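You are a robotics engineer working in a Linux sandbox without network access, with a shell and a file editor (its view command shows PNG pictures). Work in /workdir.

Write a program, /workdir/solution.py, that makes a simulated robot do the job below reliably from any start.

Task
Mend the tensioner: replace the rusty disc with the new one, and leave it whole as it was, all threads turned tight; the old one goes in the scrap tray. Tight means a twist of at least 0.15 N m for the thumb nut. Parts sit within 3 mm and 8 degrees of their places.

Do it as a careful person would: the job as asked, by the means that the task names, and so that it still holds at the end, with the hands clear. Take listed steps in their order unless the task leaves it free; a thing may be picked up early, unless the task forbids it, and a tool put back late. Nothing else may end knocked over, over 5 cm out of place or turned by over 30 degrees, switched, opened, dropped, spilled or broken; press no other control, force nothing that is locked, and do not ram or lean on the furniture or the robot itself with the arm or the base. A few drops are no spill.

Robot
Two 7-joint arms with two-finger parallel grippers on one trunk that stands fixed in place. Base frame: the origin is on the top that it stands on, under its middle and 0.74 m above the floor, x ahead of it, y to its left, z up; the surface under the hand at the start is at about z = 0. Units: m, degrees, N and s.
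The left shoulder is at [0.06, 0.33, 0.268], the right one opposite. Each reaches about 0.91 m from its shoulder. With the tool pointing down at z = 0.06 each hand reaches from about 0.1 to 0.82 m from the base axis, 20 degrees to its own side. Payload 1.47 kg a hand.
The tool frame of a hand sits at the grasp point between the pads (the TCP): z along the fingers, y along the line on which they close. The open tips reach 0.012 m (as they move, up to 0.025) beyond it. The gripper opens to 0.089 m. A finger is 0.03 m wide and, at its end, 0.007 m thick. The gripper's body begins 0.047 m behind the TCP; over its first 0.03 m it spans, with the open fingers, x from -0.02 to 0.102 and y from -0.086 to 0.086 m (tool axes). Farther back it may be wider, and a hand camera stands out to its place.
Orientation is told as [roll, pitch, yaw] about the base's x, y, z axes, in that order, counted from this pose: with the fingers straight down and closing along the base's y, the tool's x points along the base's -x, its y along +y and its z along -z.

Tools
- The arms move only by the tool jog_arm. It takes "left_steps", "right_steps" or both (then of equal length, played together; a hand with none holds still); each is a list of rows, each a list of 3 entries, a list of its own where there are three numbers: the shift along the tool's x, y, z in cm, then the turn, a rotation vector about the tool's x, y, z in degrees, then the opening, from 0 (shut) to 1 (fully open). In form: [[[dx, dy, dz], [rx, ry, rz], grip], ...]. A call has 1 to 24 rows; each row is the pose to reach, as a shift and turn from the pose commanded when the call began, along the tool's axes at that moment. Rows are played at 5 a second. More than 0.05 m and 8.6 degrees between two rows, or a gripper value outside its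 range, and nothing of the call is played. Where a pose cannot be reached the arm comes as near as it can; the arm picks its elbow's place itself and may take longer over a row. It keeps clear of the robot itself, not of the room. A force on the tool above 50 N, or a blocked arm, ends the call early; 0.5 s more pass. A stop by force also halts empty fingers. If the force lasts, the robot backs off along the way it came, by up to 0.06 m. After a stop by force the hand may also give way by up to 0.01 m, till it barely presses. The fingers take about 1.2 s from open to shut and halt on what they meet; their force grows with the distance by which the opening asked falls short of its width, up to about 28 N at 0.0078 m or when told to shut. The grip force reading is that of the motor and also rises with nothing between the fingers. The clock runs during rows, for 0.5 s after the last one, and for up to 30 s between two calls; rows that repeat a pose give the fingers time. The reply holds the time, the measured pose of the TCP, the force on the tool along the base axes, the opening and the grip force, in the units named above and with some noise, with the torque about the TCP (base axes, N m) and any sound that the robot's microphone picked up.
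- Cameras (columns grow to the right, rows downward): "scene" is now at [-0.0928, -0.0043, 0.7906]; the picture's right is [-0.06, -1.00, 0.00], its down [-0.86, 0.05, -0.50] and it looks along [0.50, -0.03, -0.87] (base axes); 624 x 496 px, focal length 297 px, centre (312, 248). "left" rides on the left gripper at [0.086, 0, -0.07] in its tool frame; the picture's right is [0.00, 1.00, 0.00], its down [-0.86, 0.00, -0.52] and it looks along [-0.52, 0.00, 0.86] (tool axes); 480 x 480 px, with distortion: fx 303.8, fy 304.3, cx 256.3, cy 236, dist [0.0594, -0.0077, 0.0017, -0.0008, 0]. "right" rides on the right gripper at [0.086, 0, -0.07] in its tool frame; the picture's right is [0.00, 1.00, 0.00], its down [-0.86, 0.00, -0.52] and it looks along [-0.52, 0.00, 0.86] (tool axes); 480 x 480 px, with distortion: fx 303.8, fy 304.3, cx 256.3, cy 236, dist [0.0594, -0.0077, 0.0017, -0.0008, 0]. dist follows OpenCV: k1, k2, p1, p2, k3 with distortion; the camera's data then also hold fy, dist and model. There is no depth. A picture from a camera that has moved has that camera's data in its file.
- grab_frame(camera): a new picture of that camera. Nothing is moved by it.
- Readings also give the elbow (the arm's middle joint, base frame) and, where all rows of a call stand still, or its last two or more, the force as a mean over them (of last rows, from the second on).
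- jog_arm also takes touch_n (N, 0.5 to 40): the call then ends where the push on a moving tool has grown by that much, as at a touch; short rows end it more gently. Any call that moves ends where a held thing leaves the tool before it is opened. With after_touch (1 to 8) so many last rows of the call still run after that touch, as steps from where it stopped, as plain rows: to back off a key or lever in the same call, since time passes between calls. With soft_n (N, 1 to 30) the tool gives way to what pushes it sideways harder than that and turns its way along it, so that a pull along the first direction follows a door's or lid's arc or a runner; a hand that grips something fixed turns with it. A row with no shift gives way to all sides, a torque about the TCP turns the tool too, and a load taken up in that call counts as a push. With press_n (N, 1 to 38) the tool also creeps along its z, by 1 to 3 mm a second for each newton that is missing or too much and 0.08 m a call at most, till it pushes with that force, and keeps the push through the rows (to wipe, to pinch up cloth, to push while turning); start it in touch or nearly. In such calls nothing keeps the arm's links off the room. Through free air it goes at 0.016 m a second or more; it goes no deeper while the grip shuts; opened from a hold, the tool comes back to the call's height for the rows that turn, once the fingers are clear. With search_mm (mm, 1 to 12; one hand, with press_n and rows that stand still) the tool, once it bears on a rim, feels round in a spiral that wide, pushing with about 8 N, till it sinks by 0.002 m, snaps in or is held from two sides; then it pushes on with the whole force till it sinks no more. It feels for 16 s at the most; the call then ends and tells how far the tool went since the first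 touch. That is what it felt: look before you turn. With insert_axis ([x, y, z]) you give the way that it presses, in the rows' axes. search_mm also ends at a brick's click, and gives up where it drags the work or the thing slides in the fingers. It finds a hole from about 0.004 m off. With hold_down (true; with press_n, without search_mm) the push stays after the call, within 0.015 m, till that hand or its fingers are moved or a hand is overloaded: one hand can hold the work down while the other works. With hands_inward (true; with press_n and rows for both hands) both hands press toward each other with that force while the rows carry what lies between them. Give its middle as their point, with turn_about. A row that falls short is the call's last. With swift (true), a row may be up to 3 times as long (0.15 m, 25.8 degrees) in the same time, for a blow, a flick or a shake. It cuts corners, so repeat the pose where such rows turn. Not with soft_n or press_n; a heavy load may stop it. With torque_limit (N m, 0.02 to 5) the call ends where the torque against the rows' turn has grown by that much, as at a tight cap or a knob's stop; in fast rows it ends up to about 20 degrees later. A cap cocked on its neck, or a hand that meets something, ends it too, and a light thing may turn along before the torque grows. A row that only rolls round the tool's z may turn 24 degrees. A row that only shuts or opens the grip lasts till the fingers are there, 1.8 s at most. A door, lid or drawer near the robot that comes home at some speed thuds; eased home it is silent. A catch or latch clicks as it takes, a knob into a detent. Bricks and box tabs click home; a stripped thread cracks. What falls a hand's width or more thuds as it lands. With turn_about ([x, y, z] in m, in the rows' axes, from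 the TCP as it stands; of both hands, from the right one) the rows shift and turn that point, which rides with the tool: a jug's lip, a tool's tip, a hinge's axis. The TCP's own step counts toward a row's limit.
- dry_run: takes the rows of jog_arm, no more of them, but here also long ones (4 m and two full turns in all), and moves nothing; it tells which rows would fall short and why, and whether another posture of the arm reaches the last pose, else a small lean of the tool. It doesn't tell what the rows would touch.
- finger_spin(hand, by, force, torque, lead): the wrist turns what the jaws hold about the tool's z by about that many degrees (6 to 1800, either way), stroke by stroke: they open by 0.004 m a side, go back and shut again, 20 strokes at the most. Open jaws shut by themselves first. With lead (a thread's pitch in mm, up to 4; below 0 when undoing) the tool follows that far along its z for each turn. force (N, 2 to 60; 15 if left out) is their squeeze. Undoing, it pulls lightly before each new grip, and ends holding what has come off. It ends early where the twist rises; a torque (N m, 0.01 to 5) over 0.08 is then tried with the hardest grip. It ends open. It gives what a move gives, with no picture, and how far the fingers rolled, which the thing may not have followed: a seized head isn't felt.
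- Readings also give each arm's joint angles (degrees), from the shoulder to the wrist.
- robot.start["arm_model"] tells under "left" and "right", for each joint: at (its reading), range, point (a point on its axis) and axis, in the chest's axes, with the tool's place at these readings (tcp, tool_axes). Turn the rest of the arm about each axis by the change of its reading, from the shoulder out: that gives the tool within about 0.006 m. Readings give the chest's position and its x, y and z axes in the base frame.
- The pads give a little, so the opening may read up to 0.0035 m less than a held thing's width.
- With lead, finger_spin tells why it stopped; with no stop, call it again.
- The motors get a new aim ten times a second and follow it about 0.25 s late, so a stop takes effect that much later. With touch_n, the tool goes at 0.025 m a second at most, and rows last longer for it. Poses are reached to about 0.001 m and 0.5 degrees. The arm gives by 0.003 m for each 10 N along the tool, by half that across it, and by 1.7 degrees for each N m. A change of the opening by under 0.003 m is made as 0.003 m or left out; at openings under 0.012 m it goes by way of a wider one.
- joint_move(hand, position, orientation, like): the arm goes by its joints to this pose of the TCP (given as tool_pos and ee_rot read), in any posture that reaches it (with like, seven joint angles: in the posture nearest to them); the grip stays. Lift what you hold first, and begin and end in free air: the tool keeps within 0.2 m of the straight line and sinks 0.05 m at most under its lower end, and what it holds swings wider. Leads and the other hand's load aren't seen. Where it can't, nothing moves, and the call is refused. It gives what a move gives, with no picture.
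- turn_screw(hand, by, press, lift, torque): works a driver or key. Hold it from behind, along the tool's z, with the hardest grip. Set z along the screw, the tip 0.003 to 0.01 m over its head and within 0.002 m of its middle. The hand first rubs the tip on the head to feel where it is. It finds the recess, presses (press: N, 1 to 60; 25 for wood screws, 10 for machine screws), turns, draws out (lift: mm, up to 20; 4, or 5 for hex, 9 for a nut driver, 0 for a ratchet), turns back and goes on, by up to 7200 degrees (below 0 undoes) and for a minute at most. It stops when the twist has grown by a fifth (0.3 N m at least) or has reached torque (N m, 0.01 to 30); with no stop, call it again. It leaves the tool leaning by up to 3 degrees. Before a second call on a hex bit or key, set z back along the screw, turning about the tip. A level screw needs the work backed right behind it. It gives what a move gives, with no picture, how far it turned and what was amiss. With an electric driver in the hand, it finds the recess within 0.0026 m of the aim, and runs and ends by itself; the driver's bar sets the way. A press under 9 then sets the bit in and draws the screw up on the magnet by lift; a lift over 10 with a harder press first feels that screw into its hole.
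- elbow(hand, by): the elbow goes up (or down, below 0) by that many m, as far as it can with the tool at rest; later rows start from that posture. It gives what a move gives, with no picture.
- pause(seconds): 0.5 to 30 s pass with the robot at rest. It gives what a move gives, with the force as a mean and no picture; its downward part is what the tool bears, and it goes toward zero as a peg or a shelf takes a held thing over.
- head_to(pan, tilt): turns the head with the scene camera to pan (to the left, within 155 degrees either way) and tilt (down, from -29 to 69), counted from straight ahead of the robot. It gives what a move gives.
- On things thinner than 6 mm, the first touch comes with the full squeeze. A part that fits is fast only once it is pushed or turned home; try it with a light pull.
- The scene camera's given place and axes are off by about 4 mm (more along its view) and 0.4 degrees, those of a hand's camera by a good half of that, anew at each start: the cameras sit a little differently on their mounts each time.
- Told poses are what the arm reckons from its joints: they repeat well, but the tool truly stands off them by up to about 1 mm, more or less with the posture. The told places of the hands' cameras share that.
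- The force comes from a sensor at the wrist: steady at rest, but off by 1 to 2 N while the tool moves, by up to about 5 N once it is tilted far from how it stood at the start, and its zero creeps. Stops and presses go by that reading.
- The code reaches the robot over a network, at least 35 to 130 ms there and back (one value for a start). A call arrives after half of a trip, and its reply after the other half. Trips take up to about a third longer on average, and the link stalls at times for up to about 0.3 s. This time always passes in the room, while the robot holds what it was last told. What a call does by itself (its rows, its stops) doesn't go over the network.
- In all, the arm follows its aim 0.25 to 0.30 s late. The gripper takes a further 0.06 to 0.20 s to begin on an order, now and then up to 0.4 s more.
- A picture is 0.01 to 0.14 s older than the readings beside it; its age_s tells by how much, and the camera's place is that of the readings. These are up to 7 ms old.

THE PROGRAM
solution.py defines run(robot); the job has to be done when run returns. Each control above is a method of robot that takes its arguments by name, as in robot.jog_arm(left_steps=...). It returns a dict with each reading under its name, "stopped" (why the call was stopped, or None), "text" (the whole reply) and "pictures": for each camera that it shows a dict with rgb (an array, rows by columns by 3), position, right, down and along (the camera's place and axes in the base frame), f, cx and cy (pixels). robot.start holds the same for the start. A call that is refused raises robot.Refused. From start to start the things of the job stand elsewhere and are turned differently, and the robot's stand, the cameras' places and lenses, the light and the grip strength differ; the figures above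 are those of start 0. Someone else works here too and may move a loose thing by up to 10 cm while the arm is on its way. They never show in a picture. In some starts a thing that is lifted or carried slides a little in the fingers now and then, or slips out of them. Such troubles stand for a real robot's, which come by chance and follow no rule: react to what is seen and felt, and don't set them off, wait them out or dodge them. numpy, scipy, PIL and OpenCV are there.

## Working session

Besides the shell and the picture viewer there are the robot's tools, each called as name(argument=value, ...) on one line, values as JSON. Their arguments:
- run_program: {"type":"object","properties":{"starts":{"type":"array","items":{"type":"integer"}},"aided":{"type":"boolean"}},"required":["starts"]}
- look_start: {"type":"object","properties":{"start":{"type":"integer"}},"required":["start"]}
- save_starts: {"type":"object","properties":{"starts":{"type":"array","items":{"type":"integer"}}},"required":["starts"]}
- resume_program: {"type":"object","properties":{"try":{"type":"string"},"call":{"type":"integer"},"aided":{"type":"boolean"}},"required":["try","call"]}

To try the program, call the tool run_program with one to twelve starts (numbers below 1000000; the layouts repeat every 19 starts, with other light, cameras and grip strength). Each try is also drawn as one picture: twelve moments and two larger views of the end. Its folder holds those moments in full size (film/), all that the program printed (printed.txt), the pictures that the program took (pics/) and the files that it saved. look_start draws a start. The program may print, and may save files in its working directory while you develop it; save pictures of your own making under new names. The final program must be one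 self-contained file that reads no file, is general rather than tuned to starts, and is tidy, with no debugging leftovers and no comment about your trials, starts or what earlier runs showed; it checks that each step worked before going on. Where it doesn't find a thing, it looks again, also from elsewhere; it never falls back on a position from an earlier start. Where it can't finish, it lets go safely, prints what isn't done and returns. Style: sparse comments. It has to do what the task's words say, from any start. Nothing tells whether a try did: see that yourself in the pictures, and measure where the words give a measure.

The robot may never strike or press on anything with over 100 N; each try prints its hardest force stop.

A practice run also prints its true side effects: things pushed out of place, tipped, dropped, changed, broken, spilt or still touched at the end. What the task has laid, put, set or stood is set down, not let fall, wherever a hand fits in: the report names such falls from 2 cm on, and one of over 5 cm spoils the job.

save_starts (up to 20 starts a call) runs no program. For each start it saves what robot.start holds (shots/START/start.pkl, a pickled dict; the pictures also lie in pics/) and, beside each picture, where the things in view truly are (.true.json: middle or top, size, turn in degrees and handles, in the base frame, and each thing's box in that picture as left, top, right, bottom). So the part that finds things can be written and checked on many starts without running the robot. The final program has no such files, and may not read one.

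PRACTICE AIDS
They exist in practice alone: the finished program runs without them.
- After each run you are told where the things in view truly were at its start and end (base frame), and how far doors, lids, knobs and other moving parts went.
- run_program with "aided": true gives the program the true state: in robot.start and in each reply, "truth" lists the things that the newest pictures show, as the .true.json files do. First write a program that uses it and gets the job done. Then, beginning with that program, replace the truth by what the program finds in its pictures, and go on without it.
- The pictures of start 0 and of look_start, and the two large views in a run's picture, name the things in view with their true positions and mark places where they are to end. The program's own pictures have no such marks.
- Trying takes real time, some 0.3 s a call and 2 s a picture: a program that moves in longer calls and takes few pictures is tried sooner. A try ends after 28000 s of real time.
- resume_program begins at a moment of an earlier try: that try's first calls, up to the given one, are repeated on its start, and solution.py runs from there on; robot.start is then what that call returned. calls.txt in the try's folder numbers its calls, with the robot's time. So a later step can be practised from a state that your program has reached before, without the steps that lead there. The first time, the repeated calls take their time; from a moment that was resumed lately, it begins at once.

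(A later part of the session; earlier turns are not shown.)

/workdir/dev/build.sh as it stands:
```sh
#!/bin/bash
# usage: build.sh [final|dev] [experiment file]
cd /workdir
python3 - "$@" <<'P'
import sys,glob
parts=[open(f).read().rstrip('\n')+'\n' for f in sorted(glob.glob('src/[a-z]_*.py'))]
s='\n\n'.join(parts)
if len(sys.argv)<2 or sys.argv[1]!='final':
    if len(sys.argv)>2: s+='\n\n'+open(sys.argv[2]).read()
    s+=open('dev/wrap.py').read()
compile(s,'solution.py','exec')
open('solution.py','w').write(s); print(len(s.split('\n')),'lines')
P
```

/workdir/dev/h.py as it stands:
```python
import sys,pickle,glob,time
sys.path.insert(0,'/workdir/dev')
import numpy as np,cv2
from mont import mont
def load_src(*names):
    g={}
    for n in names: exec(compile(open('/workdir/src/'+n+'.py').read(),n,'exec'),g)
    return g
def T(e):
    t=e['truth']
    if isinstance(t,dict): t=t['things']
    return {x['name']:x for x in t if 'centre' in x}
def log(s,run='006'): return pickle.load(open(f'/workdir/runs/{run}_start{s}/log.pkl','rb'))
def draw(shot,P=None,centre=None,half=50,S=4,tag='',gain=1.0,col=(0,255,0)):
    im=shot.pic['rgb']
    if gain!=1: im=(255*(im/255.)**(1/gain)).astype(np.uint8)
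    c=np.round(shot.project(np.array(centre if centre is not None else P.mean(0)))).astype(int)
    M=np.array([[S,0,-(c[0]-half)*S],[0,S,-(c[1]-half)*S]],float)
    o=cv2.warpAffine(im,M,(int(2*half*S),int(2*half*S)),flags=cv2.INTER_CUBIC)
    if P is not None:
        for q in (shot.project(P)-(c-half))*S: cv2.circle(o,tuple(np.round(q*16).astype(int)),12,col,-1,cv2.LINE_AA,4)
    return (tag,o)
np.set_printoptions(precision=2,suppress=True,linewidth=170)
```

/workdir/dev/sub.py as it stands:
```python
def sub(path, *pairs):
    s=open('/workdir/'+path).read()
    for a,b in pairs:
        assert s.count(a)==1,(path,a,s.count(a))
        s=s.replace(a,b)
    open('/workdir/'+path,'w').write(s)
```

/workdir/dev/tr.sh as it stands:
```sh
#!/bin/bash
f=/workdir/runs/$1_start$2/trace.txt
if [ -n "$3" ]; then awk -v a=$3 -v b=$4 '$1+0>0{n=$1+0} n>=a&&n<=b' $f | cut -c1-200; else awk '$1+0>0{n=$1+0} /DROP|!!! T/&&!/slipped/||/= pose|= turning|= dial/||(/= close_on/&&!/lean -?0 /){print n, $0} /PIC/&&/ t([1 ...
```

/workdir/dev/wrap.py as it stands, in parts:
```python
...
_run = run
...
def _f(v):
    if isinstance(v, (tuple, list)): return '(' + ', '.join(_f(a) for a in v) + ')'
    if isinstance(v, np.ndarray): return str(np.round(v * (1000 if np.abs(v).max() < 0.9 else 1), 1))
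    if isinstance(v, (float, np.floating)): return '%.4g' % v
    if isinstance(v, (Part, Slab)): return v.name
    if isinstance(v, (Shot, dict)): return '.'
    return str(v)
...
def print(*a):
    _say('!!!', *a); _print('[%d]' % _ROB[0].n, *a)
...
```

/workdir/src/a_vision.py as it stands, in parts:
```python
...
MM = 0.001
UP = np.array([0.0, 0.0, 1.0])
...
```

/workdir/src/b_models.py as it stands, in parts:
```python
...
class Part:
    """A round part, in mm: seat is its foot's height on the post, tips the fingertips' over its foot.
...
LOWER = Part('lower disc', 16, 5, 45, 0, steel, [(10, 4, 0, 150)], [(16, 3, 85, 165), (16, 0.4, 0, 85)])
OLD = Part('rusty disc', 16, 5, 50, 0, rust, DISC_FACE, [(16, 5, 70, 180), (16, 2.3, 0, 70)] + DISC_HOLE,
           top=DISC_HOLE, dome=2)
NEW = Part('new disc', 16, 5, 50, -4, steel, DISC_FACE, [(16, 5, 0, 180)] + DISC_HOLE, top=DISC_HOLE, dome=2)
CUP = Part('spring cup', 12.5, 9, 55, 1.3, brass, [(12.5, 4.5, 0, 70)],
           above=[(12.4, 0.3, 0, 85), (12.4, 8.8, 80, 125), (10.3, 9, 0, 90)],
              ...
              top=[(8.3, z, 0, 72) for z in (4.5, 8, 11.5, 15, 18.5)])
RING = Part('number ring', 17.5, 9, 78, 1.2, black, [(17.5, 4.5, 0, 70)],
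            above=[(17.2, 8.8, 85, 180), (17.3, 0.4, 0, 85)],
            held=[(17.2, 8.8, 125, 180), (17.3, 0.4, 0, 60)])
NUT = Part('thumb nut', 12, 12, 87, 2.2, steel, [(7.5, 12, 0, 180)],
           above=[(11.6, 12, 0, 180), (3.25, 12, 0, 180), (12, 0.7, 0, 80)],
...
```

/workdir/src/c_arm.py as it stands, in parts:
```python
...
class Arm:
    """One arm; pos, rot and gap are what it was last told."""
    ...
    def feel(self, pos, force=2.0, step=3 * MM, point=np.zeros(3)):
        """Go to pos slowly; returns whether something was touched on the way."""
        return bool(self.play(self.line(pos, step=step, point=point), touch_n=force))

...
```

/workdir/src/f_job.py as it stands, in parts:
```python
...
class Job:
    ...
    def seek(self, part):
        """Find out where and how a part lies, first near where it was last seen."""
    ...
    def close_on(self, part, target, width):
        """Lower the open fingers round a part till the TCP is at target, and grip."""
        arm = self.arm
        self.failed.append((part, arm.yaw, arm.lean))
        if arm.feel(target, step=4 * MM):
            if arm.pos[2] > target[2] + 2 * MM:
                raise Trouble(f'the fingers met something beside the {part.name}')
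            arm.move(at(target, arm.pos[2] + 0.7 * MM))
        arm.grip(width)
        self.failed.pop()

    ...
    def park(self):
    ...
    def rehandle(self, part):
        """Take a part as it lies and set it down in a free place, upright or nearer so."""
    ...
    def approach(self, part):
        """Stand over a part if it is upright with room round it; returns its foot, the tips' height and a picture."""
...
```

```bash
cd /workdir && bash dev/tr.sh 021 69 272 312 | cut -c1-170
```

```text
272 517.3 fingers<run_down<put_on [301.4 101.3 115.5] [0.2, 0.0, -3.7] F [-0.6, -0.2, 0.0] T -0.01 g 0.0319 q3 -3 q7 -138  e[ 0.1  0.  -0.1]
273 518.3 fingers<run_down<put_on [301.3 101.3 115.4] [0.2, 0.0, -3.7] F [-0.5, -0.1, -0.1] T -0.01 g 0.0401 q3 -3 q7 -138  e[ 0.   0.  -0.2]
274 519.4 run_down<put_on<experiment [302.1 100.9 135. ] [0.2, 0.0, -3.7] F [-0.3, -0.4, 0.0] T -0.01 g 0.0401 q3 -3 q7 -138  e[ 0.8 -0.4  0. ]
275 520.5 roll<turn_to<run_down [302.  100.8 134.6] [-0.1, 0.0, 20.4] F [-0.2, -0.5, 0.2] T -0.01 g 0.0401 q3 0 q7 -116  e[ 0.7 -0.5 -0.4]
276 521.5 travel<over_post<on_post [301.6 101.8 134.8] [0.0, 0.0, 20.2] F [-0.4, 0.0, 0.1] T -0.01 g 0.0401 q3 0 q7 -116  e[ 0.4  0.1 -0.2]
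277 PIC over_post<on_post thumb nut [302 101  93] y78 t0
      = find_post () ([301.2 101.9], 0.9254)
      = on_post (thumb nut) (0.0866, .)
278 PIC over_post<check_dial 
      = find_post () ([301.2 102. ], 0.9206)
      = locate (number ring) ([301.3 101.3  78. ], 0.5092)
      = dial_turn () -26
279 522.9 fingers<check_dial<experiment [301.6 101.8 134.8] [0.0, 0.0, 20.2] F [-0.2, -0.1, 0.1] T -0.01 g 0.0492 q3 0 q7 -116  e[ 0.4  0.1 -0.2]
280 524.4 roll<turn_to<check_dial [301.6 101.6 135.3] [0.0, 0.0, 100.1] F [-0.4, -0.2, 0.2] T -0.01 g 0.0492 q3 12 q7 -40  e[ 0.4 -0.1  0.3]
      = close_on number ring [301.2 101.9 103.5] yaw 99 lean 0 w 35
281 526.7 feel<close_on<check_dial [301.3 102.1 103.5] [0.0, 0.0, 99.9] F [-0.5, -0.2, 0.0] T -0.01 g 0.0492 q3 12 q7 -40  e[ 0.1  0.2 -0. ]
282 528.1 fingers<grip<close_on [301.7 102.1 103.6] [0.0, 0.0, 99.9] F [1.8, 0.7, 0.1] T 0.01 g 0.0348 q3 12 q7 -40  e[0.5 0.2 0.1]
283 529.0 roll<check_dial<experiment [301.7 102.2 103.6] [0.0, 0.0, 98.7] F [0.5, 0.4, 0.2] T -0.13 g 0.0343 q3 12 q7 -41 stopped in row 2: the torque grew by the amount 
284 530.5 fingers<release<check_dial [301.7 102.2 103.5] [0.0, 0.0, 99.3] F [-0.3, 0.2, 0.3] T -0.01 g 0.0463 q3 12 q7 -41  e[ 0.   0.  -0.1]
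285 531.7 check_dial<experiment [301.8 102.1 134.8] [0.0, 0.0, 99.3] F [-0.6, 0.1, -0.1] T -0.01 g 0.0463 q3 12 q7 -41  e[ 0.1 -0.1 -0.2]
286 535.4 travel<over_post<on_post [301.  101.7 134.7] [-0.1, 0.0, 20.4] F [-0.4, -0.2, 0.2] T -0.01 g 0.0463 q3 0 q7 -116  e[-0.2 -0.2 -0.3]
287 PIC over_post<on_post 
      = find_post () ([301.1 101.7], 0.8987)
      = on_post (thumb nut) (0.0866, .)
288 PIC over_post<check_dial 
      = find_post () ([301.1 101.8], 0.9489)
      = locate (number ring) ([301.3 101.4  78. ], 0.5246)
      = dial_turn () -27
289 537.1 fingers<check_dial<experiment [301.1 101.7 134.7] [-0.1, 0.0, 20.4] F [-0.6, -0.3, 0.3] T -0.01 g 0.0497 q3 0 q7 -116  e[-0.1 -0.2 -0.3]
290 538.6 roll<turn_to<check_dial [301.  101.9 135.2] [0.0, 0.0, 100.8] F [-0.6, -0.2, 0.4] T -0.01 g 0.0497 q3 12 q7 -40  e[-0.2  0.   0.2]
      = close_on number ring [301.1 101.8 103.5] yaw 100 lean 0 w 35
291 540.9 feel<close_on<check_dial [301.3 102.  103. ] [0.0, 0.0, 100.6] F [-0.2, 0.0, 0.2] T -0.01 g 0.0497 q3 13 q7 -40  e[ 0.2  0.2 -0.5]
292 542.4 fingers<grip<close_on [301.8 102.2 103.1] [0.0, 0.0, 100.6] F [1.9, 0.8, 0.4] T 0.0 g 0.0348 q3 13 q7 -40  e[ 0.7  0.4 -0.4]
293 543.2 roll<check_dial<experiment [301.6 102.8 103. ] [-0.1, 0.0, 100.3] F [0.3, 0.7, 0.4] T -0.14 g 0.0343 q3 13 q7 -40 stopped in row 2: the torque grew by the amoun
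294 544.5 fingers<release<check_dial [301.6 102.8 103. ] [-0.1, 0.0, 100.3] F [-0.6, -0.2, 0.3] T 0.0 g 0.0463 q3 13 q7 -40  e[0. 0. 0.]
295 545.8 check_dial<experiment [301.6 103.  134.9] [-0.1, 0.1, 100.3] F [-0.4, -0.1, -0.1] T -0.01 g 0.0463 q3 12 q7 -40  e[ 0.   0.2 -0.1]
296 549.4 travel<over_post<on_post [301.3 101.5 134.9] [-0.2, 0.0, 19.9] F [-0.5, -0.1, 0.0] T -0.01 g 0.0463 q3 0 q7 -116  e[ 0.2 -0.3 -0.1]
297 PIC over_post<on_post 
      = find_post () ([301.1 101.5], 0.9573)
      = on_post (thumb nut) (0.0866, .)
298 PIC over_post<check_dial 
      = find_post () ([301.1 101.5], 0.9585)
      = locate (number ring) ([301.1 101.7  78. ], 0.4959)
      = dial_turn () -28
299 552.3 travel<find_tray<check_scrap [197.9 -32.6 135.5] [-0.2, 0.0, 20.0] F [-0.3, 0.0, 0.2] T 0.0 g 0.0463 q3 15 q7 -93  e[-0.1 -0.6  0.5]
300 PIC find_tray<check_scrap 
      = locate (rusty disc) ([197.9 -31.7   4. ], 0.9089)
301 555.4 travel<stand_high<withdraw [340.4  20.  300.2] [-0.2, 0.3, 0.0] F [-0.7, -0.3, 0.0] T -0.01 g 0.0463 q3 1 q7 -132  e[0.4 0.  0.2]
mount [ 0.66234009  1.84331353 -2.90561996 -0.21829865 -2.9809799  -1.56376877] wall 0.3920000000000004
```

```bash
cd /workdir && cat dev/ends.py dev/x_dial.py | head -80; python3 dev/ends.py 021 | head -40
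```

```text
import sys,glob,pickle,numpy as np
for d in sorted(sum([glob.glob(f'/workdir/runs/{r}_start*') for r in sys.argv[1:]],[]),key=lambda s:(s.split('/')[-1][:3],int(s.split('start')[1]))):
    L=pickle.load(open(d+'/log.pkl','rb'))
    first,last={}, {}
    for e in L:
        for x in e['truth'] or []:
            if 'centre' in x: first.setdefault(x['name'],x); last[x['name']]=x
    if not first: continue
    out=[]
    for n in first:
        if any(k in n for k in('block','ring','tensioner','holder','tray')):
            a,b=first[n],last[n]
            out.append('%s d%s y%+.0f'%(n[-6:],np.round((np.array(b['centre'])-a['centre'])*1000,1),(b['yaw']-a['yaw']+180)%360-180))
    print(d.split('/')[-1],'; '.join(out))
def experiment(robot):
    real = dial_turn
    off = [25, -40, 0, 0][int(abs(robot.start['left_tool_pos'][0]) * 1e4) % 4]
    globals()['dial_turn'] = lambda s, f, w, arc=180: real(s, f, w, arc) + off * (arc == 180)
    _say('OFFSET', off)
    _run(robot)
021_start62  block d[0. 0. 0.] y+0; r ring d[1. 1. 0.] y+0; eaflet d[0. 0. 0.] y+0; p tray d[0. 0. 0.] y+0; holder d[0. 0. 0.] y+0; ng cup d[1. 0. 0.] y+0; spring d[0. 0. 0.] y+0
021_start63  block d[0. 0. 0.] y+0; r ring d[0. 0. 0.] y+32; eaflet d[0. 0. 0.] y+0; holder d[-1.  0.  0.] y+0; p tray d[0. 0. 0.] y+0; ng cup d[0. 0. 0.] y-2; spring d[-1.  1.  0.] y-1
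021_start64  block d[-1.  0.  0.] y+0; ng cup d[ 0. -1.  0.] y+0; r ring d[0. 0. 0.] y+0; holder d[0. 0. 0.] y+0; p tray d[0. 0. 0.] y+0; eaflet d[0. 0. 0.] y+0; spring d[ 0. -1.  0.] y+0
021_start65  block d[ 0. -1.  0.] y+0; ng cup d[0. 0. 0.] y+0; r ring d[-1.  0.  0.] y+1; eaflet d[0. 0. 0.] y+0; holder d[0. 0. 0.] y+0; p tray d[0. 0. 0.] y+0; spring d[0. 0. 0.] y+1
021_start66  block d[0. 0. 0.] y-1; ng cup d[0. 0. 0.] y-1; r ring d[0. 0. 0.] y-2; eaflet d[0. 0. 0.] y+0; holder d[0. 0. 0.] y+0; p tray d[0. 0. 0.] y+0; spring d[ 0. -1.  0.] y-2
021_start67  block d[0. 0. 0.] y+0; r ring d[0. 0. 0.] y-40; eaflet d[0. 0. 0.] y+0; p tray d[0. 0. 0.] y+0; holder d[0. 0. 0.] y+0; ng cup d[1. 0. 0.] y+1; spring d[0. 0. 0.] y+0
021_start68  block d[0. 0. 0.] y+0; ng cup d[0. 0. 0.] y+1; r ring d[ 1. -1.  0.] y+0; eaflet d[0. 0. 0.] y+0; holder d[0. 0. 0.] y+0; p tray d[0. 0. 0.] y+0; spring d[0. 0. 0.] y+1
021_start69  block d[0. 0. 0.] y+0; ng cup d[0. 0. 0.] y+3; r ring d[0. 0. 0.] y+28; eaflet d[0. 0. 0.] y+0; holder d[0. 0. 0.] y+0; p tray d[0. 0. 0.] y+0; spring d[0. 0. 0.] y+1
021_start70  block d[0. 0. 0.] y+1; ng cup d[-1.  0.  0.] y+0; r ring d[-1.  0.  0.] y+0; holder d[0. 0. 0.] y+0; eaflet d[0. 0. 0.] y+0; p tray d[0. 0. 0.] y+0; spring d[-1.  0.  0.] y+0
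021_start71  block d[0. 0. 0.] y+0; ng cup d[-1.  0.  0.] y+1; r ring d[-1.  1.  0.] y+0; eaflet d[0. 0. 0.] y+0; p tray d[0. 0. 0.] y+0; holder d[0. 0. 0.] y+0; spring d[-1.  0.  0.] y+1
021_start72  block d[0. 0. 0.] y+0; ng cup d[0. 0. 0.] y-3; r ring d[1. 0. 0.] y+22; p tray d[0. 0. 0.] y+0; holder d[0. 0. 0.] y+0; eaflet d[0. 0. 0.] y+0; spring d[0. 0. 0.] y-3
021_start73  block d[0. 0. 0.] y+0; ng cup d[-1.  0.  0.] y+11; r ring d[0. 0. 0.] y-35; eaflet d[0. 0. 0.] y+0; p tray d[0. 0. 0.] y+0; holder d[0. 0. 0.] y+0; spring d[-1.  1.  0.] y+21
```

```bash
cd /workdir && grep -n -i -B3 -A2 "force on the tool\b.*above\|50 N\|overload" runs/021_start72/trace.txt | cut -c1-260 | head -30; cat dev/x_spike.py
```

```text
136-100 180.5 travel<park<experiment [210.3 100.5  75.3] [0.0, -0.2, 20.0] F [0.3, -0.2, -0.1] T 0.0 g 0.0244 q3 20 q7 -112  e[ 0.1  0.4 -0.4]
137-101 PIC park<experiment spring cup [210 100  54] y-112 t0; tension spring [210 100  63] y-112 t0
138-102 183.0 feel<lower<set_down [210.5  99.9  32.7] [0.0, -0.2, 20.0] F [0.0, -0.3, -0.1] T 0.0 g 0.0244 q3 22 q7 -110  e[ 0.3 -0.2  0. ]
139:103 185.2 feel<lower<set_down [210.6  99.9  25.8] [0.1, -0.1, 20.0] F [0.3, -0.1, 0.7] T 0.01 g 0.0244 q3 22 q7 -109 stopped in row 9: the force on the tool passed its limit at 50 N (the readings are from after the stop); =meas
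140-104 186.4 fingers<release<set_down [210.5  99.9  25.7] [0.1, -0.2, 20.0] F [0.0, 0.0, -0.1] T 0.01 g 0.0363 q3 22 q7 -109  e[-0.1  0.  -0.1]
141-105 187.7 set_down<park<experiment [210.2 100.6  60.2] [0.1, -0.2, 20.0] F [0.2, 0.0, 0.1] T 0.0 g 0.0363 q3 20 q7 -111  e[-0.4  0.7  0.2]
def experiment(robot):
    import re
    job = Job(robot); arm = job.arm
    job.prepare()
    for p in (NUT, RING, CUP):
        job.take_off(p); job.park()
    foot = job.table.loose[CUP][0] - UP * CUP.height / 2
    rng = np.random.default_rng(1)
    job.travel(at(foot, 0.05), WORK_YAW)
    for tips, step in ((0.7, 1.2), (2.5, 1.2), (0.7, 5), (2.5, 5)):
        out = []
        for i in range(26):
            arm.move(at(foot, tips * MM + reach(0.025)))
            arm.grip(0.025)
            z = arm.pos[2]
            arm.move(at(foot, z + rng.uniform(5, 9) * MM))
            arm.feel(at(foot, z - 5 * MM), step=step * MM)
            m = re.search(r'limit at (\d+)', arm.reply['text'])
            if m: out.append(m.group(1))
            arm.fingers(0.036)
        _print(tips, step, out)
```

```bash
cd /workdir && cat > /tmp/ed.py <<'E'
import sys; sys.path.insert(0,'/workdir/dev')
from sub import sub
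sub('src/b_models.py',
 ("Part('rusty disc', 16, 5, 50, 0, rust","Part('rusty disc', 16, 5, 50, 1.2, rust"),
 ("Part('spring cup', 12.5, 9, 55, 1.3,","Part('spring cup', 12.5, 9, 55, 2.5,"),
 ("Part('number ring', 17.5, 9, 78, 1.2,","Part('number ring', 17.5, 9, 78, 2.5,"),
 ("Part('thumb nut', 12, 12, 87, 2.2,","Part('thumb nut', 12, 12, 87, 2.5,"))
sub('src/f_job.py',
 ("        if arm.feel(target, step=4 * MM):\n","        if arm.feel(target + 2.4 * MM * UP, step=4 * MM) or arm.feel(target, step=MM):\n"))
E
python3 /tmp/ed.py
cat > dev/x_flip.py <<'E'
_FLIP = {0: 'thumb nut', 1: 'spring cup', 2: 'new disc', 3: 'number ring'}
def _flip(job, part):
    arm = job.arm
    middle, axis = job.table.loose[part]
    want = -axis
    rots = []
    grip, release = Arm.grip, Job.release
    def ngrip(s, w): rots.append(s.rot); return grip(s, w)
    def nrel(s): rots.append(s.arm.rot); return release(s)
    Arm.grip, Job.release = ngrip, nrel
    try:
        for _ in range(4):
            job.table.loose[part] = (middle, want)
            even, part.even = part.even, False
            try: job.rehandle(part)
            finally: part.even = even
            pred = rots[-1] @ rots[-2].T @ want
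            job.seek(part); middle, axis = job.table.loose[part]
            want = axis * np.sign(axis @ pred)
            print('FLIP', part.name, _f(pred * 1e-3), _f(axis * 1e-3))
            if want[2] > 0.99: break
    finally:
        Arm.grip, Job.release = grip, release
def experiment(robot):
    which = _FLIP[int(round(abs(robot.start['left_tool_pos'][0]) * 1e4)) % 4] if _WHICH is None else _WHICH
    pick, done = Job.pick_up, []
    def npick(job, part):
        if part.name == which and not done:
            done.append(1)
            if part is NEW:
                pick(job, part); job.park()
            else:
                job.approach(part)
            _flip(job, part)
            print('FLIPPED')
        return pick(job, part)
    Job.pick_up = npick
    _run(robot)
_WHICH = 'thumb nut'
E
bash dev/build.sh dev dev/x_flip.py
```

```text
1563 lines
```

run_program(starts=[1,2], aided=true)

```text
start 1: the program ran to its end; ended at 1521 s after 751 calls; force stops 0; side effects: none; picture: runs/023_start1/film.png
truly, at the start (base frame, m): tensioner block middle [0.179, 0.044, 0.048], turned -75.0 degrees; new disc middle [0.316, 0.081, 0.019], turned -63.0 degrees; number ring middle [0.179, 0.044, 0.082], turned -75.0 degrees; thumb nut middle [0.179, 0.044, 0.093], turned -75.0 degrees; scrap tray top [0.298, -0.033, 0.004], turned -90.0 degrees; tensioner leaflet middle [0.599, 0.138, 0.133], turned -86.0 degrees; parts board middle [0.358, 0.257, 0.013], turned 0.0 degrees; short frame clamp middle [0.438, 0.412, 0.007], turned -102.0 degrees; scrap tray middle [0.298, -0.033, 0.009], turned -90.0 degrees; long frame clamp middle [0.298, 0.412, 0.007], turned -2.0 degrees; spare disc holder middle [0.316, 0.081, 0.013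], turned -63.0 degrees; patchwork strip middle [0.453, 0.587, 0.027], turned -90.0 degrees; border frame middle [0.313, 0.587, 0.018], turned -90.0 degrees
truly, at the end (base frame, m): tensioner block middle [0.179, 0.044, 0.048], turned -75.0 degrees; new disc middle [0.18, 0.044, 0.052], turned -132.0 degrees; spring cup middle [0.18, 0.044, 0.059], turned -162.0 degrees; number ring middle [0.179, 0.044, 0.082], turned -135.0 degrees; thumb nut middle [0.179, 0.045, 0.093], turned 40.0 degrees; rusty disc middle [0.297, -0.032, 0.007], turned -86.0 degrees; scrap tray top [0.298, -0.033, 0.004], turned -90.0 degrees; spare disc holder middle [0.316, 0.081, 0.013], turned -63.0 degrees; scrap tray middle [0.298, -0.033, 0.009], turned -90.0 degrees; parts board middle [0.358, 0.257, 0.013], turned 0.0 degrees; long frame clamp middle [0.298, 0.412, 0.007], turned -2.0 degrees; tensioner leaflet middle [0.599, 0.138, 0.133], turned -86.0 degrees
[256] FLIP thumb nut [-1.   0.2 -0. ] [-1.   0.3  0. ]
[287] FLIP thumb nut [-0.2 -0.2  1. ] [0. 0. 1.]
[287] FLIPPED
[298] T: Trouble the part slipped from the fingers
~~~^^
  File "solution.py", line 1289, in run_down
    arm.move(at(self.post, z), start, 0)
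    ~~~~~~~~^^^^^^^^^^^^^^^^^^^^^^^^^^^^
  File "solution.py", line 569, in move
    self.follow(self.line(*target, **how))
    ~~~~~~~~~~~^^^^^^^^^^^^^^^^^^^^^^^^^^^
  File "solution.py", line 572, in follow
    stopped = self.play(way + way[-1:])
  File "solution.py", line 555, in play
    stopped = self.send(self.rows(way[i:i + 20]), *way[i:i + 20][-1], **options)
  File "solution.py", line 1542, in _nsend
    r = _send(self, rows, pos, rot, **o)
  File "solution.py", line 530, in send
    self.reply = self.robot.jog_arm(**{f'{self.side}_steps': rows}, **options)
                 ~~~~~~~~~~~~~~~~~~^^^^^^^^^^^^^^^^^^^^^^^^^^^^^^^^^^^^^^^^^^^
  File "solution.py", line 1505, in call
    if s.n > 750: raise SystemExit('too long')
                  ^^^^^^^^^^^^^^^^^^^^^^^^^^^^
SystemExit: too long

END 1519.8 True tight False scrapped True

start 2: the program ran to its end; ended at 1277 s after 706 calls; force stops 0; side effects: none; picture: runs/023_start2/film.png
truly, at the start (base frame, m): tensioner block middle [0.396, 0.058, 0.048], turned -61.0 degrees; new disc middle [0.447, -0.103, 0.019], turned -93.0 degrees; spring cup middle [0.395, 0.058, 0.059], turned -61.0 degrees; number ring middle [0.395, 0.058, 0.082], turned -61.0 degrees; thumb nut middle [0.396, 0.058, 0.093], turned -61.0 degrees; rusty disc middle [0.395, 0.058, 0.053], turned -61.0 degrees; scrap tray top [0.298, -0.083, 0.004], turned -90.0 degrees; parts board middle [0.358, 0.207, 0.013], turned 0.0 degrees; spare disc holder middle [0.447, -0.103, 0.013], turned -93.0 degrees; short frame clamp middle [0.438, 0.362, 0.007], turned -102.0 degrees; scrap tray middle [0.298, -0.083, 0.009], turned -90.0 degrees; tensioner leaflet middle [0.618, 0.008, 0.133], turned -87.0 degrees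; long frame clamp middle [0.298, 0.362, 0.007], turned -2.0 degrees; patchwork strip middle [0.453, 0.537, 0.027], turned -90.0 degrees; border frame middle [0.313, 0.537, 0.018], turned -90.0 degrees
truly, at the end (base frame, m): tensioner block middle [0.396, 0.058, 0.048], turned -61.0 degrees; new disc middle [0.396, 0.058, 0.053], turned -167.0 degrees; spring cup middle [0.396, 0.058, 0.06], turned -138.0 degrees; tension spring middle [0.397, 0.057, 0.068], turned -141.0 degrees; number ring middle [0.3, 0.028, 0.005], turned -178.0 degrees; thumb nut middle [0.288, 0.069, 0.006], turned 43.0 degrees; rusty disc middle [0.298, -0.082, 0.007], turned -70.0 degrees; scrap tray top [0.298, -0.083, 0.004], turned -90.0 degrees; scrap tray middle [0.298, -0.083, 0.009], turned -90.0 degrees; spare disc holder middle [0.447, -0.103, 0.013], turned -93.0 degrees; tensioner leaflet middle [0.618, 0.008, 0.133], turned -87.0 degrees; parts board middle [0.358, 0.207, 0.013], turned 0.0 degrees
[254] FLIP thumb nut [-0.5 -0.8 -0. ] [0.5 0.8 0. ]
[287] FLIP thumb nut [0.1 0.2 1. ] [0. 0. 1.]
[287] FLIPPED
[320] T: Trouble the thumb nut does not go on the post
[359] T: Trouble the thumb nut does not go on the post
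[398] T: Trouble the thumb nut does not go on the post
[437] T: Trouble the thumb nut does not go on the post
[476] T: Trouble the thumb nut does not go on the post
[515] T: Trouble the thumb nut does not go on the post
[554] T: Trouble the thumb nut does not go on the post
[593] T: Trouble the thumb nut does not go on the post
[633] T: Trouble the thumb nut does not go on the post
[647] T: Trouble the fingers met something beside the thumb nut
[654] T: Trouble the fingers met something beside the thumb nut
[661] T: Trouble the fingers met something beside the thumb nut
[695] T: Trouble the thumb nut does not go on the post
[706] Not done: the thumb nut is not fitted; the thumb nut has not been tightened. Last trouble: the thumb nut does not go on the post.
END 1276.6 False tight False scrapped True
```

```bash
cd /workdir && bash dev/tr.sh 023 2 288 325 | cut -c1-190; echo; bash dev/tr.sh 023 1 288 345 | cut -c1-170
```

```text
288 428.8 fingers<approach<pick_up [280.6  61.1  59.6] [0.1, 0.1, -108.4] F [-0.2, 0.0, 0.0] T -0.01 g 0.0384 q3 28 q7 119  e[ 0.3  0.1 -0.4]
289 433.5 travel<approach<pick_up [277.3  51.  134.8] [-0.1, 0.0, 128.9] F [-0.2, 0.0, -0.1] T -0.01 g 0.0384 q3 11 q7 -2  e[ 0.8  0.2 -0.2]
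290 437.9 travel<approach<pick_up [273.4  42.4  57.8] [-0.1, -0.1, 19.9] F [-0.1, -0.1, 0.0] T -0.01 g 0.0384 q3 0 q7 -106  e[ 0.4  0.7 -0.2]
291 PIC approach<pick_up 
      = locate (thumb nut) ([273.2  41.8   0. ], 0.8315)
292 439.1 pick_up<npick<experiment [273.5  42.1  57.9] [-0.1, -0.1, 19.9] F [-0.3, -0.1, 0.0] T 0.0 g 0.0384 q3 0 q7 -106  e[ 0.3  0.3 -0.1]
      = close_on thumb nut [273.2  41.8  27.4] yaw 20 lean 0 w 24
293 441.4 feel<close_on<take [273.9  41.6  29.4] [0.0, 0.0, 19.9] F [-0.1, 0.1, -0.1] T 0.0 g 0.0384 q3 0 q7 -106  e[ 0.7 -0.2 -0.4]
294 442.6 feel<close_on<take [273.9  41.5  27.6] [-0.1, -0.1, 19.9] F [-0.3, 0.0, 0.0] T 0.0 g 0.0384 q3 0 q7 -106  e[ 0.7 -0.3  0.2]
295 444.1 fingers<grip<close_on [273.9  41.5  27.6] [-0.1, -0.1, 19.9] F [-0.3, -0.1, 0.1] T 0.0 g 0.0223 q3 0 q7 -106  e[ 0.7 -0.3  0.2]
296 PIC pick_up<npick 
      = locate (thumb nut) ([273.2  41.6   0. ], 0.8677)
      = in_hand () ([ 0.7  0.3 27.6], 0.8677)
297 445.7 lift<pick_up<npick [273.6  42.1  47. ] [-0.1, -0.1, 19.9] F [-0.2, -0.1, -0.5] T 0.0 g 0.0223 q3 0 q7 -106  e[ 0.4  0.3 -0.4]
298 449.6 travel<put_on<experiment [396.3  58.1 134.4] [-0.1, -0.1, 19.9] F [-0.2, -0.2, -0.5] T 0.0 g 0.0223 q3 -5 q7 -121  e[ 0.8 -0.3 -0.6]
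299 PIC over_post<put_on thumb nut [395  58 113] y132 t180
      = find_post () ([395.4  58.3], 0.9874)
      = locate (thumb nut) ([395.4  58.2 106.8], 0.7492)
      = in_hand () ([ 0.8  0.5 27.6], 0.7492)
300 452.5 roll<turn_to<put_on [396.3  58.3 134.7] [0.0, -0.1, -89.2] F [-0.3, 0.0, -0.5] T 0.0 g 0.0223 q3 -1 q7 129  e[ 0.8 -0.1 -0.3]
301 453.8 put_on<experiment [395.1  56.9 126.4] [0.0, -0.1, -88.9] F [-0.2, 0.0, -0.5] T 0.0 g 0.0223 q3 -1 q7 130  e[ 0.2 -0.6 -0.2]
302 457.8 slide_on<put_on<experiment [395.   57.5 115.8] [0.0, -0.1, -88.8] F [0.1, 0.1, -0.5] T 0.01 g 0.0223 q3 -1 q7 130  e[0.1 0.  0.2]
303 462.5 start_thread<put_on<experiment [395.   59.1 115.4] [0.0, -0.1, 132.7] F [-0.2, 0.0, -0.5] T 0.0 g 0.0223 q3 3 q7 -8  e[-0.2 -0.2  0.3]
304 467.1 start_thread<put_on<experiment [396.8  57.8 114.2] [0.0, -0.1, 1.1] F [-0.5, 0.0, 0.0] T 0.0 g 0.0223 q3 8 q7 -139  e[ 0.5 -0.1 -0.4]
305 468.4 feel<start_thread<put_on [396.5  58.2 117.1] [0.0, -0.1, 1.2] F [-0.2, 0.0, -0.5] T 0.0 g 0.0223 q3 8 q7 -139  e[ 0.2  0.3 -0.5]
306 469.9 feel<start_thread<put_on [396.8  58.  114.4] [0.0, -0.1, 1.2] F [-0.3, 0.0, 0.3] T 0.01 g 0.0223 q3 8 q7 -139 stopped in row 5: touch; =line
307 471.0 fingers<start_thread<put_on [396.8  58.1 114.4] [0.0, -0.1, 1.2] F [-0.2, 0.0, -0.1] T 0.0 g 0.0319 q3 8 q7 -139  e[0.5 0.2 0. ]
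308 474.0 roll<turn_to<start_thread [396.9  57.5 114.1] [0.1, -0.2, -88.7] F [-0.2, 0.0, -0.1] T 0.0 g 0.0319 q3 4 q7 130  e[ 0.6 -0.4 -0.3]
309 475.5 fingers<grip<start_thread [396.4  57.3 114. ] [-0.1, -0.2, -88.9] F [-2.9, -0.5, 0.4] T 0.01 g 0.0223 q3 4 q7 130  e[ 0.1 -0.6 -0.4]
310 480.1 start_thread<put_on<experiment [395.9  58.8 114.1] [0.1, 0.0, 132.2] F [-2.4, -2.5, 0.3] T 0.0 g 0.0223 q3 8 q7 -8  e[ 0.1 -0.7  0.5]
311 484.8 start_thread<put_on<experiment [397.2  57.8 114. ] [0.0, -0.1, 0.6] F [-1.7, -0.2, 3.0] T 0.0 g 0.0223 q3 13 q7 -139  e[ 0.9 -0.1  1.2]
312 486.0 feel<start_thread<put_on [396.9  57.4 115.2] [0.1, -0.1, 0.8] F [-0.6, 0.7, -0.4] T 0.0 g 0.0223 q3 13 q7 -139  e[ 0.6 -0.5 -0.6]
313 487.4 feel<start_thread<put_on [396.8  57.5 114.1] [0.0, -0.1, 0.8] F [-0.3, 0.3, 0.0] T 0.0 g 0.0223 q3 13 q7 -139 stopped in row 4: touch; =line
314 488.4 fingers<start_thread<put_on [396.9  57.5 114.1] [0.0, -0.1, 0.8] F [-0.1, 0.0, 0.0] T 0.0 g 0.0319 q3 13 q7 -139  e[ 0.6 -0.4  0. ]
315 491.5 roll<turn_to<start_thread [396.9  57.7 113.7] [0.1, -0.2, -88.7] F [-0.2, -0.1, -0.1] T 0.0 g 0.0319 q3 7 q7 130  e[ 0.6 -0.2 -0.4]
316 493.4 fingers<grip<start_thread [396.3  57.7 114.4] [0.0, -0.2, -88.8] F [-0.9, -0.2, 0.0] T 0.01 g 0.0223 q3 8 q7 130  e[ 0.  -0.2  0.3]
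317 498.1 start_thread<put_on<experiment [396.   58.6 113.6] [0.1, -0.1, 132.6] F [-2.2, -1.4, 0.5] T 0.0 g 0.0223 q3 12 q7 -7  e[ 0.2 -0.9 -0. ]
318 502.7 start_thread<put_on<experiment [396.4  57.7 113.8] [0.0, 0.2, 1.1] F [-1.2, 1.3, 0.4] T 0.0 g 0.0223 q3 16 q7 -139  e[ 0.1 -0.2  0.6]
319 504.0 feel<start_thread<put_on [396.4  57.6 115.6] [0.0, 0.1, 1.1] F [-0.6, 0.2, -0.3] T 0.0 g 0.0223 q3 16 q7 -139  e[ 0.1 -0.3 -0.6]
320 505.2 put_on<experiment [396.6  57.8 134.9] [0.0, 0.1, 1.1] F [-0.1, -0.2, -0.4] T 0.0 g 0.0223 q3 16 q7 -139  e[ 0.3 -0.1 -0.1]
!!! T: Trouble the thumb nut does not go on the post
321 508.3 travel<park<regroup [314.9  17.6  77.7] [-0.2, 0.1, 19.8] F [-0.1, -0.2, -0.3] T 0.0 g 0.0223 q3 22 q7 -108  e[-0.1 -0.2  0.1]
322 PIC park<regroup thumb nut [315  18  57] y-48 t180
323 510.8 feel<lower<set_down [315.6  17.5  34.7] [-0.2, 0.1, 19.8] F [-0.2, 0.0, -0.3] T 0.0 g 0.0223 q3 21 q7 -104  e[ 0.6 -0.3  0.1]
324 513.4 feel<lower<set_down [315.6  18.   26.7] [-0.2, 0.1, 19.8] F [-0.2, -0.3, 0.2] T 0.0 g 0.0223 q3 20 q7 -103 stopped in row 10: touch; =line
325 514.5 fingers<release<set_down [315.5  18.   26.6] [-0.2, 0.1, 19.8] F [-0.2, 0.1, 0.0] T 0.0 g 0.0336 q3 20 q7 -103  e[ 0.5  0.2 -0.1]

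288 464.6 fingers<approach<pick_up [220.3 191.6 119.5] [0.2, -0.1, -100.5] F [-0.4, -0.6, 0.0] T -0.01 g 0.0376 q3 -9 q7 127  e[ 0.7 -0.1 -0.5]
289 469.3 travel<approach<pick_up [218.3 182.1 134.9] [0.3, 0.0, 129.7] F [-0.1, -0.4, -0.2] T -0.01 g 0.0376 q3 -36 q7 19  e[ 0.2  0.2 -0.1]
290 473.7 travel<approach<pick_up [216.7 174.1  57.9] [0.0, 0.0, 20.1] F [-0.2, -0.7, 0.0] T -0.01 g 0.0376 q3 -71 q7 -69  e[-0.1  0.4 -0.1]
291 PIC approach<pick_up 
      = locate (thumb nut) ([217.1 173.7   0.4], 0.7853)
292 474.9 pick_up<npick<experiment [216.8 174.1  58. ] [0.0, -0.1, 20.1] F [-0.1, -0.7, 0.1] T -0.01 g 0.0376 q3 -71 q7 -69  e[-0.3  0.4  0. ]
      = close_on thumb nut [217.1 173.7  27.8] yaw 19 lean 0 w 24
293 477.0 feel<close_on<take [217.2 173.7  30.3] [0.0, -0.1, 20.1] F [-0.1, -0.6, 0.0] T -0.01 g 0.0376 q3 -80 q7 -66  e[0.1 0.  0.1]
294 478.2 feel<close_on<take [217.2 173.7  27.8] [0.0, -0.1, 20.1] F [-0.1, -0.8, 0.2] T -0.01 g 0.0376 q3 -80 q7 -66  e[ 0.1  0.  -0. ]
295 479.7 fingers<grip<close_on [217.1 173.7  27.8] [0.0, -0.1, 20.1] F [-0.2, -0.5, 0.5] T 0.0 g 0.0244 q3 -80 q7 -66  e[ 0.  0. -0.]
296 PIC pick_up<npick 
      = locate (thumb nut) ([216.7 174.4   0.4], 0.8919)
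      = in_hand () ([ 0.2  0.8 27.4], 0.8919)
297 481.2 lift<pick_up<npick [216.9 173.7  47.4] [0.0, -0.1, 20.1] F [0.0, -0.6, -0.3] T -0.01 g 0.0244 q3 -74 q7 -68  e[-0.2  0.  -0.4]
298 483.5 travel<put_on<experiment [197.6 106.5 106.6] [-0.1, -0.1, 20.1] F [-0.7, -0.6, 0.0] T -0.02 g 0.0136 q3 -63 q7 -58 stopped in row 9: the held thing left the too
!!! T: Trouble the part slipped from the fingers
299 484.7 fingers<regroup<experiment [197.5 106.5 106.4] [-0.1, -0.1, 20.1] F [-0.4, -0.6, -0.2] T -0.02 g 0.0356 q3 -63 q7 -58  e[-0.1  0.  -0.2]
300 485.8 regroup<experiment [196.9 107.  135.1] [-0.1, -0.1, 20.1] F [0.0, -0.5, 0.0] T -0.02 g 0.0356 q3 -57 q7 -59  e[-0.7  0.5  0.1]
301 487.4 fingers<seek<regroup [196.9 107.  135. ] [-0.1, -0.1, 20.1] F [0.1, -0.5, 0.0] T -0.02 g 0.0884 q3 -57 q7 -59  e[-0.7  0.5  0. ]
302 dry ok every row is in reach
303 490.2 travel<examine<seek [178.3 115.8 116.2] [-0.1, 0.0, -23.3] F [0.0, -0.8, 0.3] T -0.01 g 0.0884 q3 -61 q7 -96  e[-0.6  0.8  0. ]
304 PIC examine<seek thumb nut [208 114   6] y-34 t180
305 dry ok every row is in reach
306 494.3 travel<examine<seek [189.1  88.9  60.1] [0.0, -0.2, 66.7] F [0.0, -0.6, 0.0] T -0.01 g 0.0884 q3 -71 q7 -11  e[-0.2  0.2  0.1]
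307 PIC examine<seek 
308 dry ok every row is in reach
309 498.4 travel<examine<seek [215.8  99.2 116.3] [0.1, 0.0, 156.8] F [-0.4, -0.5, -0.1] T -0.02 g 0.0884 q3 -47 q7 60  e[0.2 0.  0.1]
310 PIC examine<seek 
311 dry ok every row is in reach
312 502.5 travel<examine<seek [204.9 125.7  60.2] [-0.2, 0.0, -113.5] F [-0.2, -0.6, -0.1] T -0.01 g 0.0884 q3 -33 q7 138  e[-0.3  0.2  0.2]
313 PIC examine<seek 
      = pose (thumb nut) (0.6869, [208.5 115.    6.6], [0. 0. 1.])
314 510.6 fingers<approach<pick_up [205.  125.5  60.3] [-0.1, 0.0, -113.5] F [0.1, -0.7, 0.1] T -0.01 g 0.0385 q3 -34 q7 139  e[-0.2  0.   0.3]
315 512.4 travel<approach<pick_up [208.3 115.4  57.9] [-0.1, 0.0, -119.9] F [-0.3, -0.7, 0.4] T -0.01 g 0.0385 q3 -35 q7 132  e[-0.2  0.4 -0.1]
316 PIC approach<pick_up 
      = locate (thumb nut) ([208.4 115.1   0.6], 0.7976)
317 513.6 pick_up<npick<experiment [208.2 115.4  57.9] [-0.1, -0.1, -119.9] F [-0.2, -0.7, 0.3] T -0.01 g 0.0385 q3 -35 q7 132  e[-0.2  0.3 -0.1]
      = close_on thumb nut [208.4 115.1  28. ] yaw 239 lean 0 w 24
318 515.7 feel<close_on<take [208.1 115.5  30.7] [-0.1, 0.0, -119.9] F [-0.4, -0.4, -0.1] T -0.02 g 0.0385 q3 -39 q7 132  e[-0.3  0.4  0.3]
319 516.9 feel<close_on<take [208.2 115.1  27.8] [-0.1, -0.1, -119.9] F [-0.4, -0.3, -0.1] T -0.02 g 0.0385 q3 -39 q7 131  e[-0.2  0.  -0.2]
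320 518.8 fingers<grip<close_on [208.2 115.2  27.8] [-0.1, -0.1, -119.9] F [-0.6, -0.1, 0.0] T -0.01 g 0.0244 q3 -39 q7 131  e[-0.2  0.1 -0.2]
321 PIC pick_up<npick 
      = locate (thumb nut) ([208.1 115.2   0.6], 0.8954)
      = in_hand () ([-0.1 -0.  27.2], 0.8954)
322 520.3 lift<pick_up<npick [208.6 114.8  48.2] [-0.1, -0.1, -119.9] F [-0.1, -1.2, -0.5] T -0.03 g 0.0244 q3 -37 q7 133  e[ 0.2 -0.3  0.2]
323 525.0 travel<put_on<experiment [192.   76.1 129. ] [0.1, 0.1, 116.5] F [-0.1, -0.7, -0.5] T -0.02 g 0.0244 q3 -51 q7 29  e[-0.   0.7  0.1]
324 528.8 travel<put_on<experiment [179.1  45.1 134.7] [0.1, 0.1, 20.3] F [-0.2, -0.1, -0.4] T -0.02 g 0.0244 q3 -64 q7 -51  e[-0.2  0.5 -0.3]
325 PIC over_post<put_on thumb nut [180  46 113] y106 t180
      = find_post () ([179.6  44.3], 0.9681)
      = locate (thumb nut) ([179.4  46.  107.5], 0.8714)
      = in_hand () ([-0.6  0.7 27.2], 0.8714)
326 531.8 roll<turn_to<put_on [178.9  44.7 134.8] [0.1, 0.0, -117.5] F [-0.3, -0.9, -0.2] T -0.01 g 0.0244 q3 -29 q7 143  e[-0.4  0.1 -0.2]
327 532.8 put_on<experiment [178.5  46.1 126.3] [0.1, 0.0, -117.4] F [0.0, -0.4, -0.4] T -0.02 g 0.0244 q3 -30 q7 143  e[-0.6  0.7  0.1]
328 534.5 slide_on<put_on<experiment [179.   44.9 121.5] [0.1, 0.0, -117.4] F [0.8, -1.6, -0.6] T -0.02 g 0.0244 q3 -30 q7 143 stopped in row 5: touch; =line
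329 537.9 slide_on<put_on<experiment [179.1  45.1 116.3] [0.3, -0.1, -117.4] F [2.0, -2.9, 1.0] T -0.01 g 0.0244 q3 -30 q7 143  e[-0.  -0.3  1.1]
330 542.5 start_thread<put_on<experiment [179.8  43.7 115.3] [0.1, 0.2, 104.4] F [-1.2, -1.6, -0.4] T -0.02 g 0.0244 q3 -56 q7 20  e[-0.5 -0.3  0.2]
331 547.2 start_thread<put_on<experiment [178.8  44.2 115.2] [-0.1, 0.0, -27.1] F [0.0, -0.6, -0.7] T -0.02 g 0.0244 q3 -69 q7 -95  e[0.3 0.1 0.1]
332 548.4 feel<start_thread<put_on [179.   44.4 118.2] [-0.1, 0.0, -27.1] F [-0.3, -0.5, -0.1] T -0.02 g 0.0244 q3 -68 q7 -95  e[0.5 0.3 0.1]
333 550.0 feel<start_thread<put_on [178.5  43.7 115. ] [-0.1, 0.0, -27.1] F [-0.2, -0.7, 0.4] T -0.01 g 0.0244 q3 -69 q7 -95 stopped in row 5: touch; =line
334 551.3 fingers<start_thread<put_on [178.4  44.  115. ] [-0.1, 0.0, -27.1] F [-0.4, -0.8, 0.0] T -0.01 g 0.0323 q3 -69 q7 -95  e[-0.1 -0.1  0. ]
335 554.3 roll<turn_to<start_thread [178.   44.3 115. ] [0.0, -0.1, -117.0] F [0.0, -0.6, 0.2] T -0.02 g 0.0323 q3 -30 q7 143  e[-0.5  0.2  0. ]
336 555.8 fingers<grip<start_thread [178.4  43.9 115.4] [0.2, -0.1, -117.2] F [1.8, -2.3, 0.8] T -0.03 g 0.024 q3 -30 q7 143  e[-0.1 -0.2  0.4]
337 560.4 start_thread<put_on<experiment [179.5  43.7 114.7] [0.0, -0.1, 104.4] F [-0.9, -0.1, 0.3] T -0.02 g 0.0235 q3 -55 q7 19  e[-0.5  0.3  0.1]
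338 565.0 start_thread<put_on<experiment [179.1  43.6 114.6] [0.1, -0.3, -27.5] F [3.0, -0.5, 2.6] T -0.02 g 0.0235 q3 -69 q7 -95  e[ 0.6 -0.5  0.4]
339 566.3 feel<start_thread<put_on [179.2  43.9 114.7] [0.1, -0.2, -27.3] F [0.5, -1.2, -0.1] T -0.02 g 0.0235 q3 -69 q7 -95 stopped in row 3: touch; =line
340 567.3 start_thread<put_on<experiment [179.2  43.9 114.7] [0.1, -0.3, -27.2] F [3.1, -1.4, 0.0] T -0.02 g 0.0235 q3 -69 q7 -95  e[ 0.7 -0.2  0.5]
341 568.5 fingers<release<put_on [178.1  44.4 114.5] [-0.3, -0.1, -27.2] F [-0.3, -0.6, -0.3] T -0.02 g 0.0356 q3 -69 q7 -95  e[-0.4  0.3  0.3]
342 571.6 roll<turn_to<run_down [178.2  44.3 114.3] [0.0, -0.1, -117.0] F [0.2, -0.6, 0.3] T -0.02 g 0.0356 q3 -29 q7 143  e[-0.3  0.2  0.1]
343 572.6 run_down<put_on<experiment [179.4  44.6 115.5] [0.0, -0.2, -117.3] F [0.2, -0.6, 0.0] T -0.01 g 0.0356 q3 -29 q7 142  e[-0.   0.1 -0.2]
344 574.0 fingers<grip<run_down [179.4  44.4 116.5] [0.1, -0.2, -117.3] F [0.3, -0.6, 0.7] T -0.02 g 0.0235 q3 -29 q7 142  e[-0.  -0.1  0.8]
345 579.3 roll<run_down<put_on [179.4  44.4 115.6] [-0.2, -0.1, -27.5] F [0.8, -2.4, 0.1] T -0.02 g 0.0224 q3 -69 q7 -95  e[-0.  -0.1  0.6]
```

```bash
cd /workdir && cat dev/pic.py; ls runs/023_start2/pics | head -100 | tr '\n' ' '; grep -n "PIC" runs/023_start2/trace.txt | awk '{print $1,$3}' | tr '\n' ';' | cut -c1-2500
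```

```text
from h import *
# usage: pic.py RUN START n1 n2 ... [crop half]
g=load_src('a_vision','b_models'); globals().update(g)
def shots_of(run,s):
    L=log(s,run); files=sorted(glob.glob(f'/workdir/runs/{run}_start{s}/pics/*_left.png'))
    files=files[len(files)-len(L):]; out={}
    import json
    for e,f in zip(L,files):
        out[e['n']]=(e,f)
    def get(n):
        e,f=out[n]; p=json.load(open(f[:-4]+'.json')); p['rgb']=cv2.imread(f)[:,:,::-1].copy()
        return Shot(p,e['mount'],e['white'] if e['white'] is not None else 1.0,e['read']['left_finger_gap']),e
    return get,sorted(out)
if __name__=='__main__':
    get,ns=shots_of(sys.argv[1],sys.argv[2])
    items=[]
    for n in sys.argv[3:]:
        n=min(ns,key=lambda k:abs(k-int(n))); sh,e=get(n); items.append((str(n),sh.pic['rgb']))
    mont(items,'/workdir/v/a.png',cols=min(4,len(items)),scale=0.8,rot=False)
000_left.json 000_left.png 000_right.json 000_right.png 000_scene.json 000_scene.png 003_left.json 003_left.png 006_left.json 006_left.png 008_left.json 008_left.png 012_left.json 012_left.png 015_left.json 015_left.png 020_left.json 020_left.png 023_left.json 023_left.png 025_left.json 025_left.png 029_left.json 029_left.png 031_left.json 031_left.png 033_left.json 033_left.png 037_left.json 037_left.png 097_left.json 097_left.png 103_left.json 103_left.png 106_left.json 106_left.png 113_left.json 113_left.png 119_left.json 119_left.png 122_left.json 122_left.png 129_left.json 129_left.png 135_left.json 135_left.png 138_left.json 138_left.png 145_left.json 145_left.png 152_left.json 152_left.png 155_left.json 155_left.png 159_left.json 159_left.png 164_left.json 164_left.png 167_left.json 167_left.png 175_left.json 175_left.png 179_left.json 179_left.png 184_left.json 184_left.png 187_left.json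 187_left.png 194_left.json 194_left.png 197_left.json 197_left.png 202_left.json 202_left.png 206_left.json 206_left.png 212_left.json 212_left.png 216_left.json 216_left.png 281_left.json 281_left.png 285_left.json 285_left.png 288_left.json 288_left.png 291_left.json 291_left.png 317_left.json 317_left.png 321_left.json 321_left.png 324_left.json 324_left.png 327_left.json 327_left.png 332_left.json 332_left.png 337_left.json 337_left.png 3: PIC;5: PIC;7: PIC;10: PIC;12: PIC;16: PIC;36: PIC;39: PIC;43: PIC;46: PIC;49: PIC;53: PIC;102: PIC;107: PIC;111: PIC;121: PIC;126: PIC;130: PIC;139:104 park<experiment;144:109 set_down<park;148:112 over_post<on_post;157:118 find_tray<scrap;163:124 set_down<scrap;167:127 approach<pick_up;171:130 approach<pick_up;178:135 pick_up<npick;183:138 over_post<put_on;193:145 over_post<on_post;198:148 approach<pick_up;205:153 pick_up<npick;210:156 over_post<put_on;219:162 over_post<on_post;225:165 approach<pick_up;233:170 pick_up<npick;238:173 over_post<put_on;247:179 over_post<on_post;252:182 approach<npick;318:245 examine<seek;321:248 examine<seek;324:251 examine<seek;327:254 examine<seek;355:278 examine<seek;358:281 examine<seek;361:284 examine<seek;364:287 examine<seek;371:291 approach<pick_up;378:296 pick_up<npick;383:299 over_post<put_on;410:322 park<regroup;415:327 set_down<park;419:330 approach<pick_up;426:335 pick_up<npick;431:338 over_post<put_on;458:361 park<regroup;463:366 set_down<park;467:369 approach<pick_up;474:374 pick_up<npick;479:377 over_post<put_on;506:400 park<regroup;511:405 set_down<park;515:408 approach<pick_up;522:413 pick_up<npick;527:416 over_post<put_on;554:439 park<regroup;559:444 set_down<park;563:447 approach<pick_up;570:452 pick_up<npick;575:455 over_post<put_on;602:478 park<regroup;607:483 set_down<park;611:486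 approach<pick_up;618:491 pick_up<npick;623:494 over_post<put_on;650:517 park<regroup;655:522 set_down<park;659:525 approach<pick_up;666:530 pick_up<npick;671:533 over_post<put_on;698:556 park<regroup;703:561 set_down<park;707:564 approach<pick_up;714:569 pick_up<npick;719:572 over_post<put_on;746:595 park<regroup;751:600 set_down<park;755:603 approach<pick_up;762:608 pick_up<npick;767:611 over_post<put_on;795:635 park<regroup;797:637 park<regroup;802:642 set_down<park;806:645 approach<pick_up;816:652 approach<pick_up;826:659 approach<pick_up;836:666 approach<pick_up;843:671 pick_up<npick;848:674 over_post<put_on;875:697 park<regroup;877:699 park<regroup;882:704 set_down<park;
```

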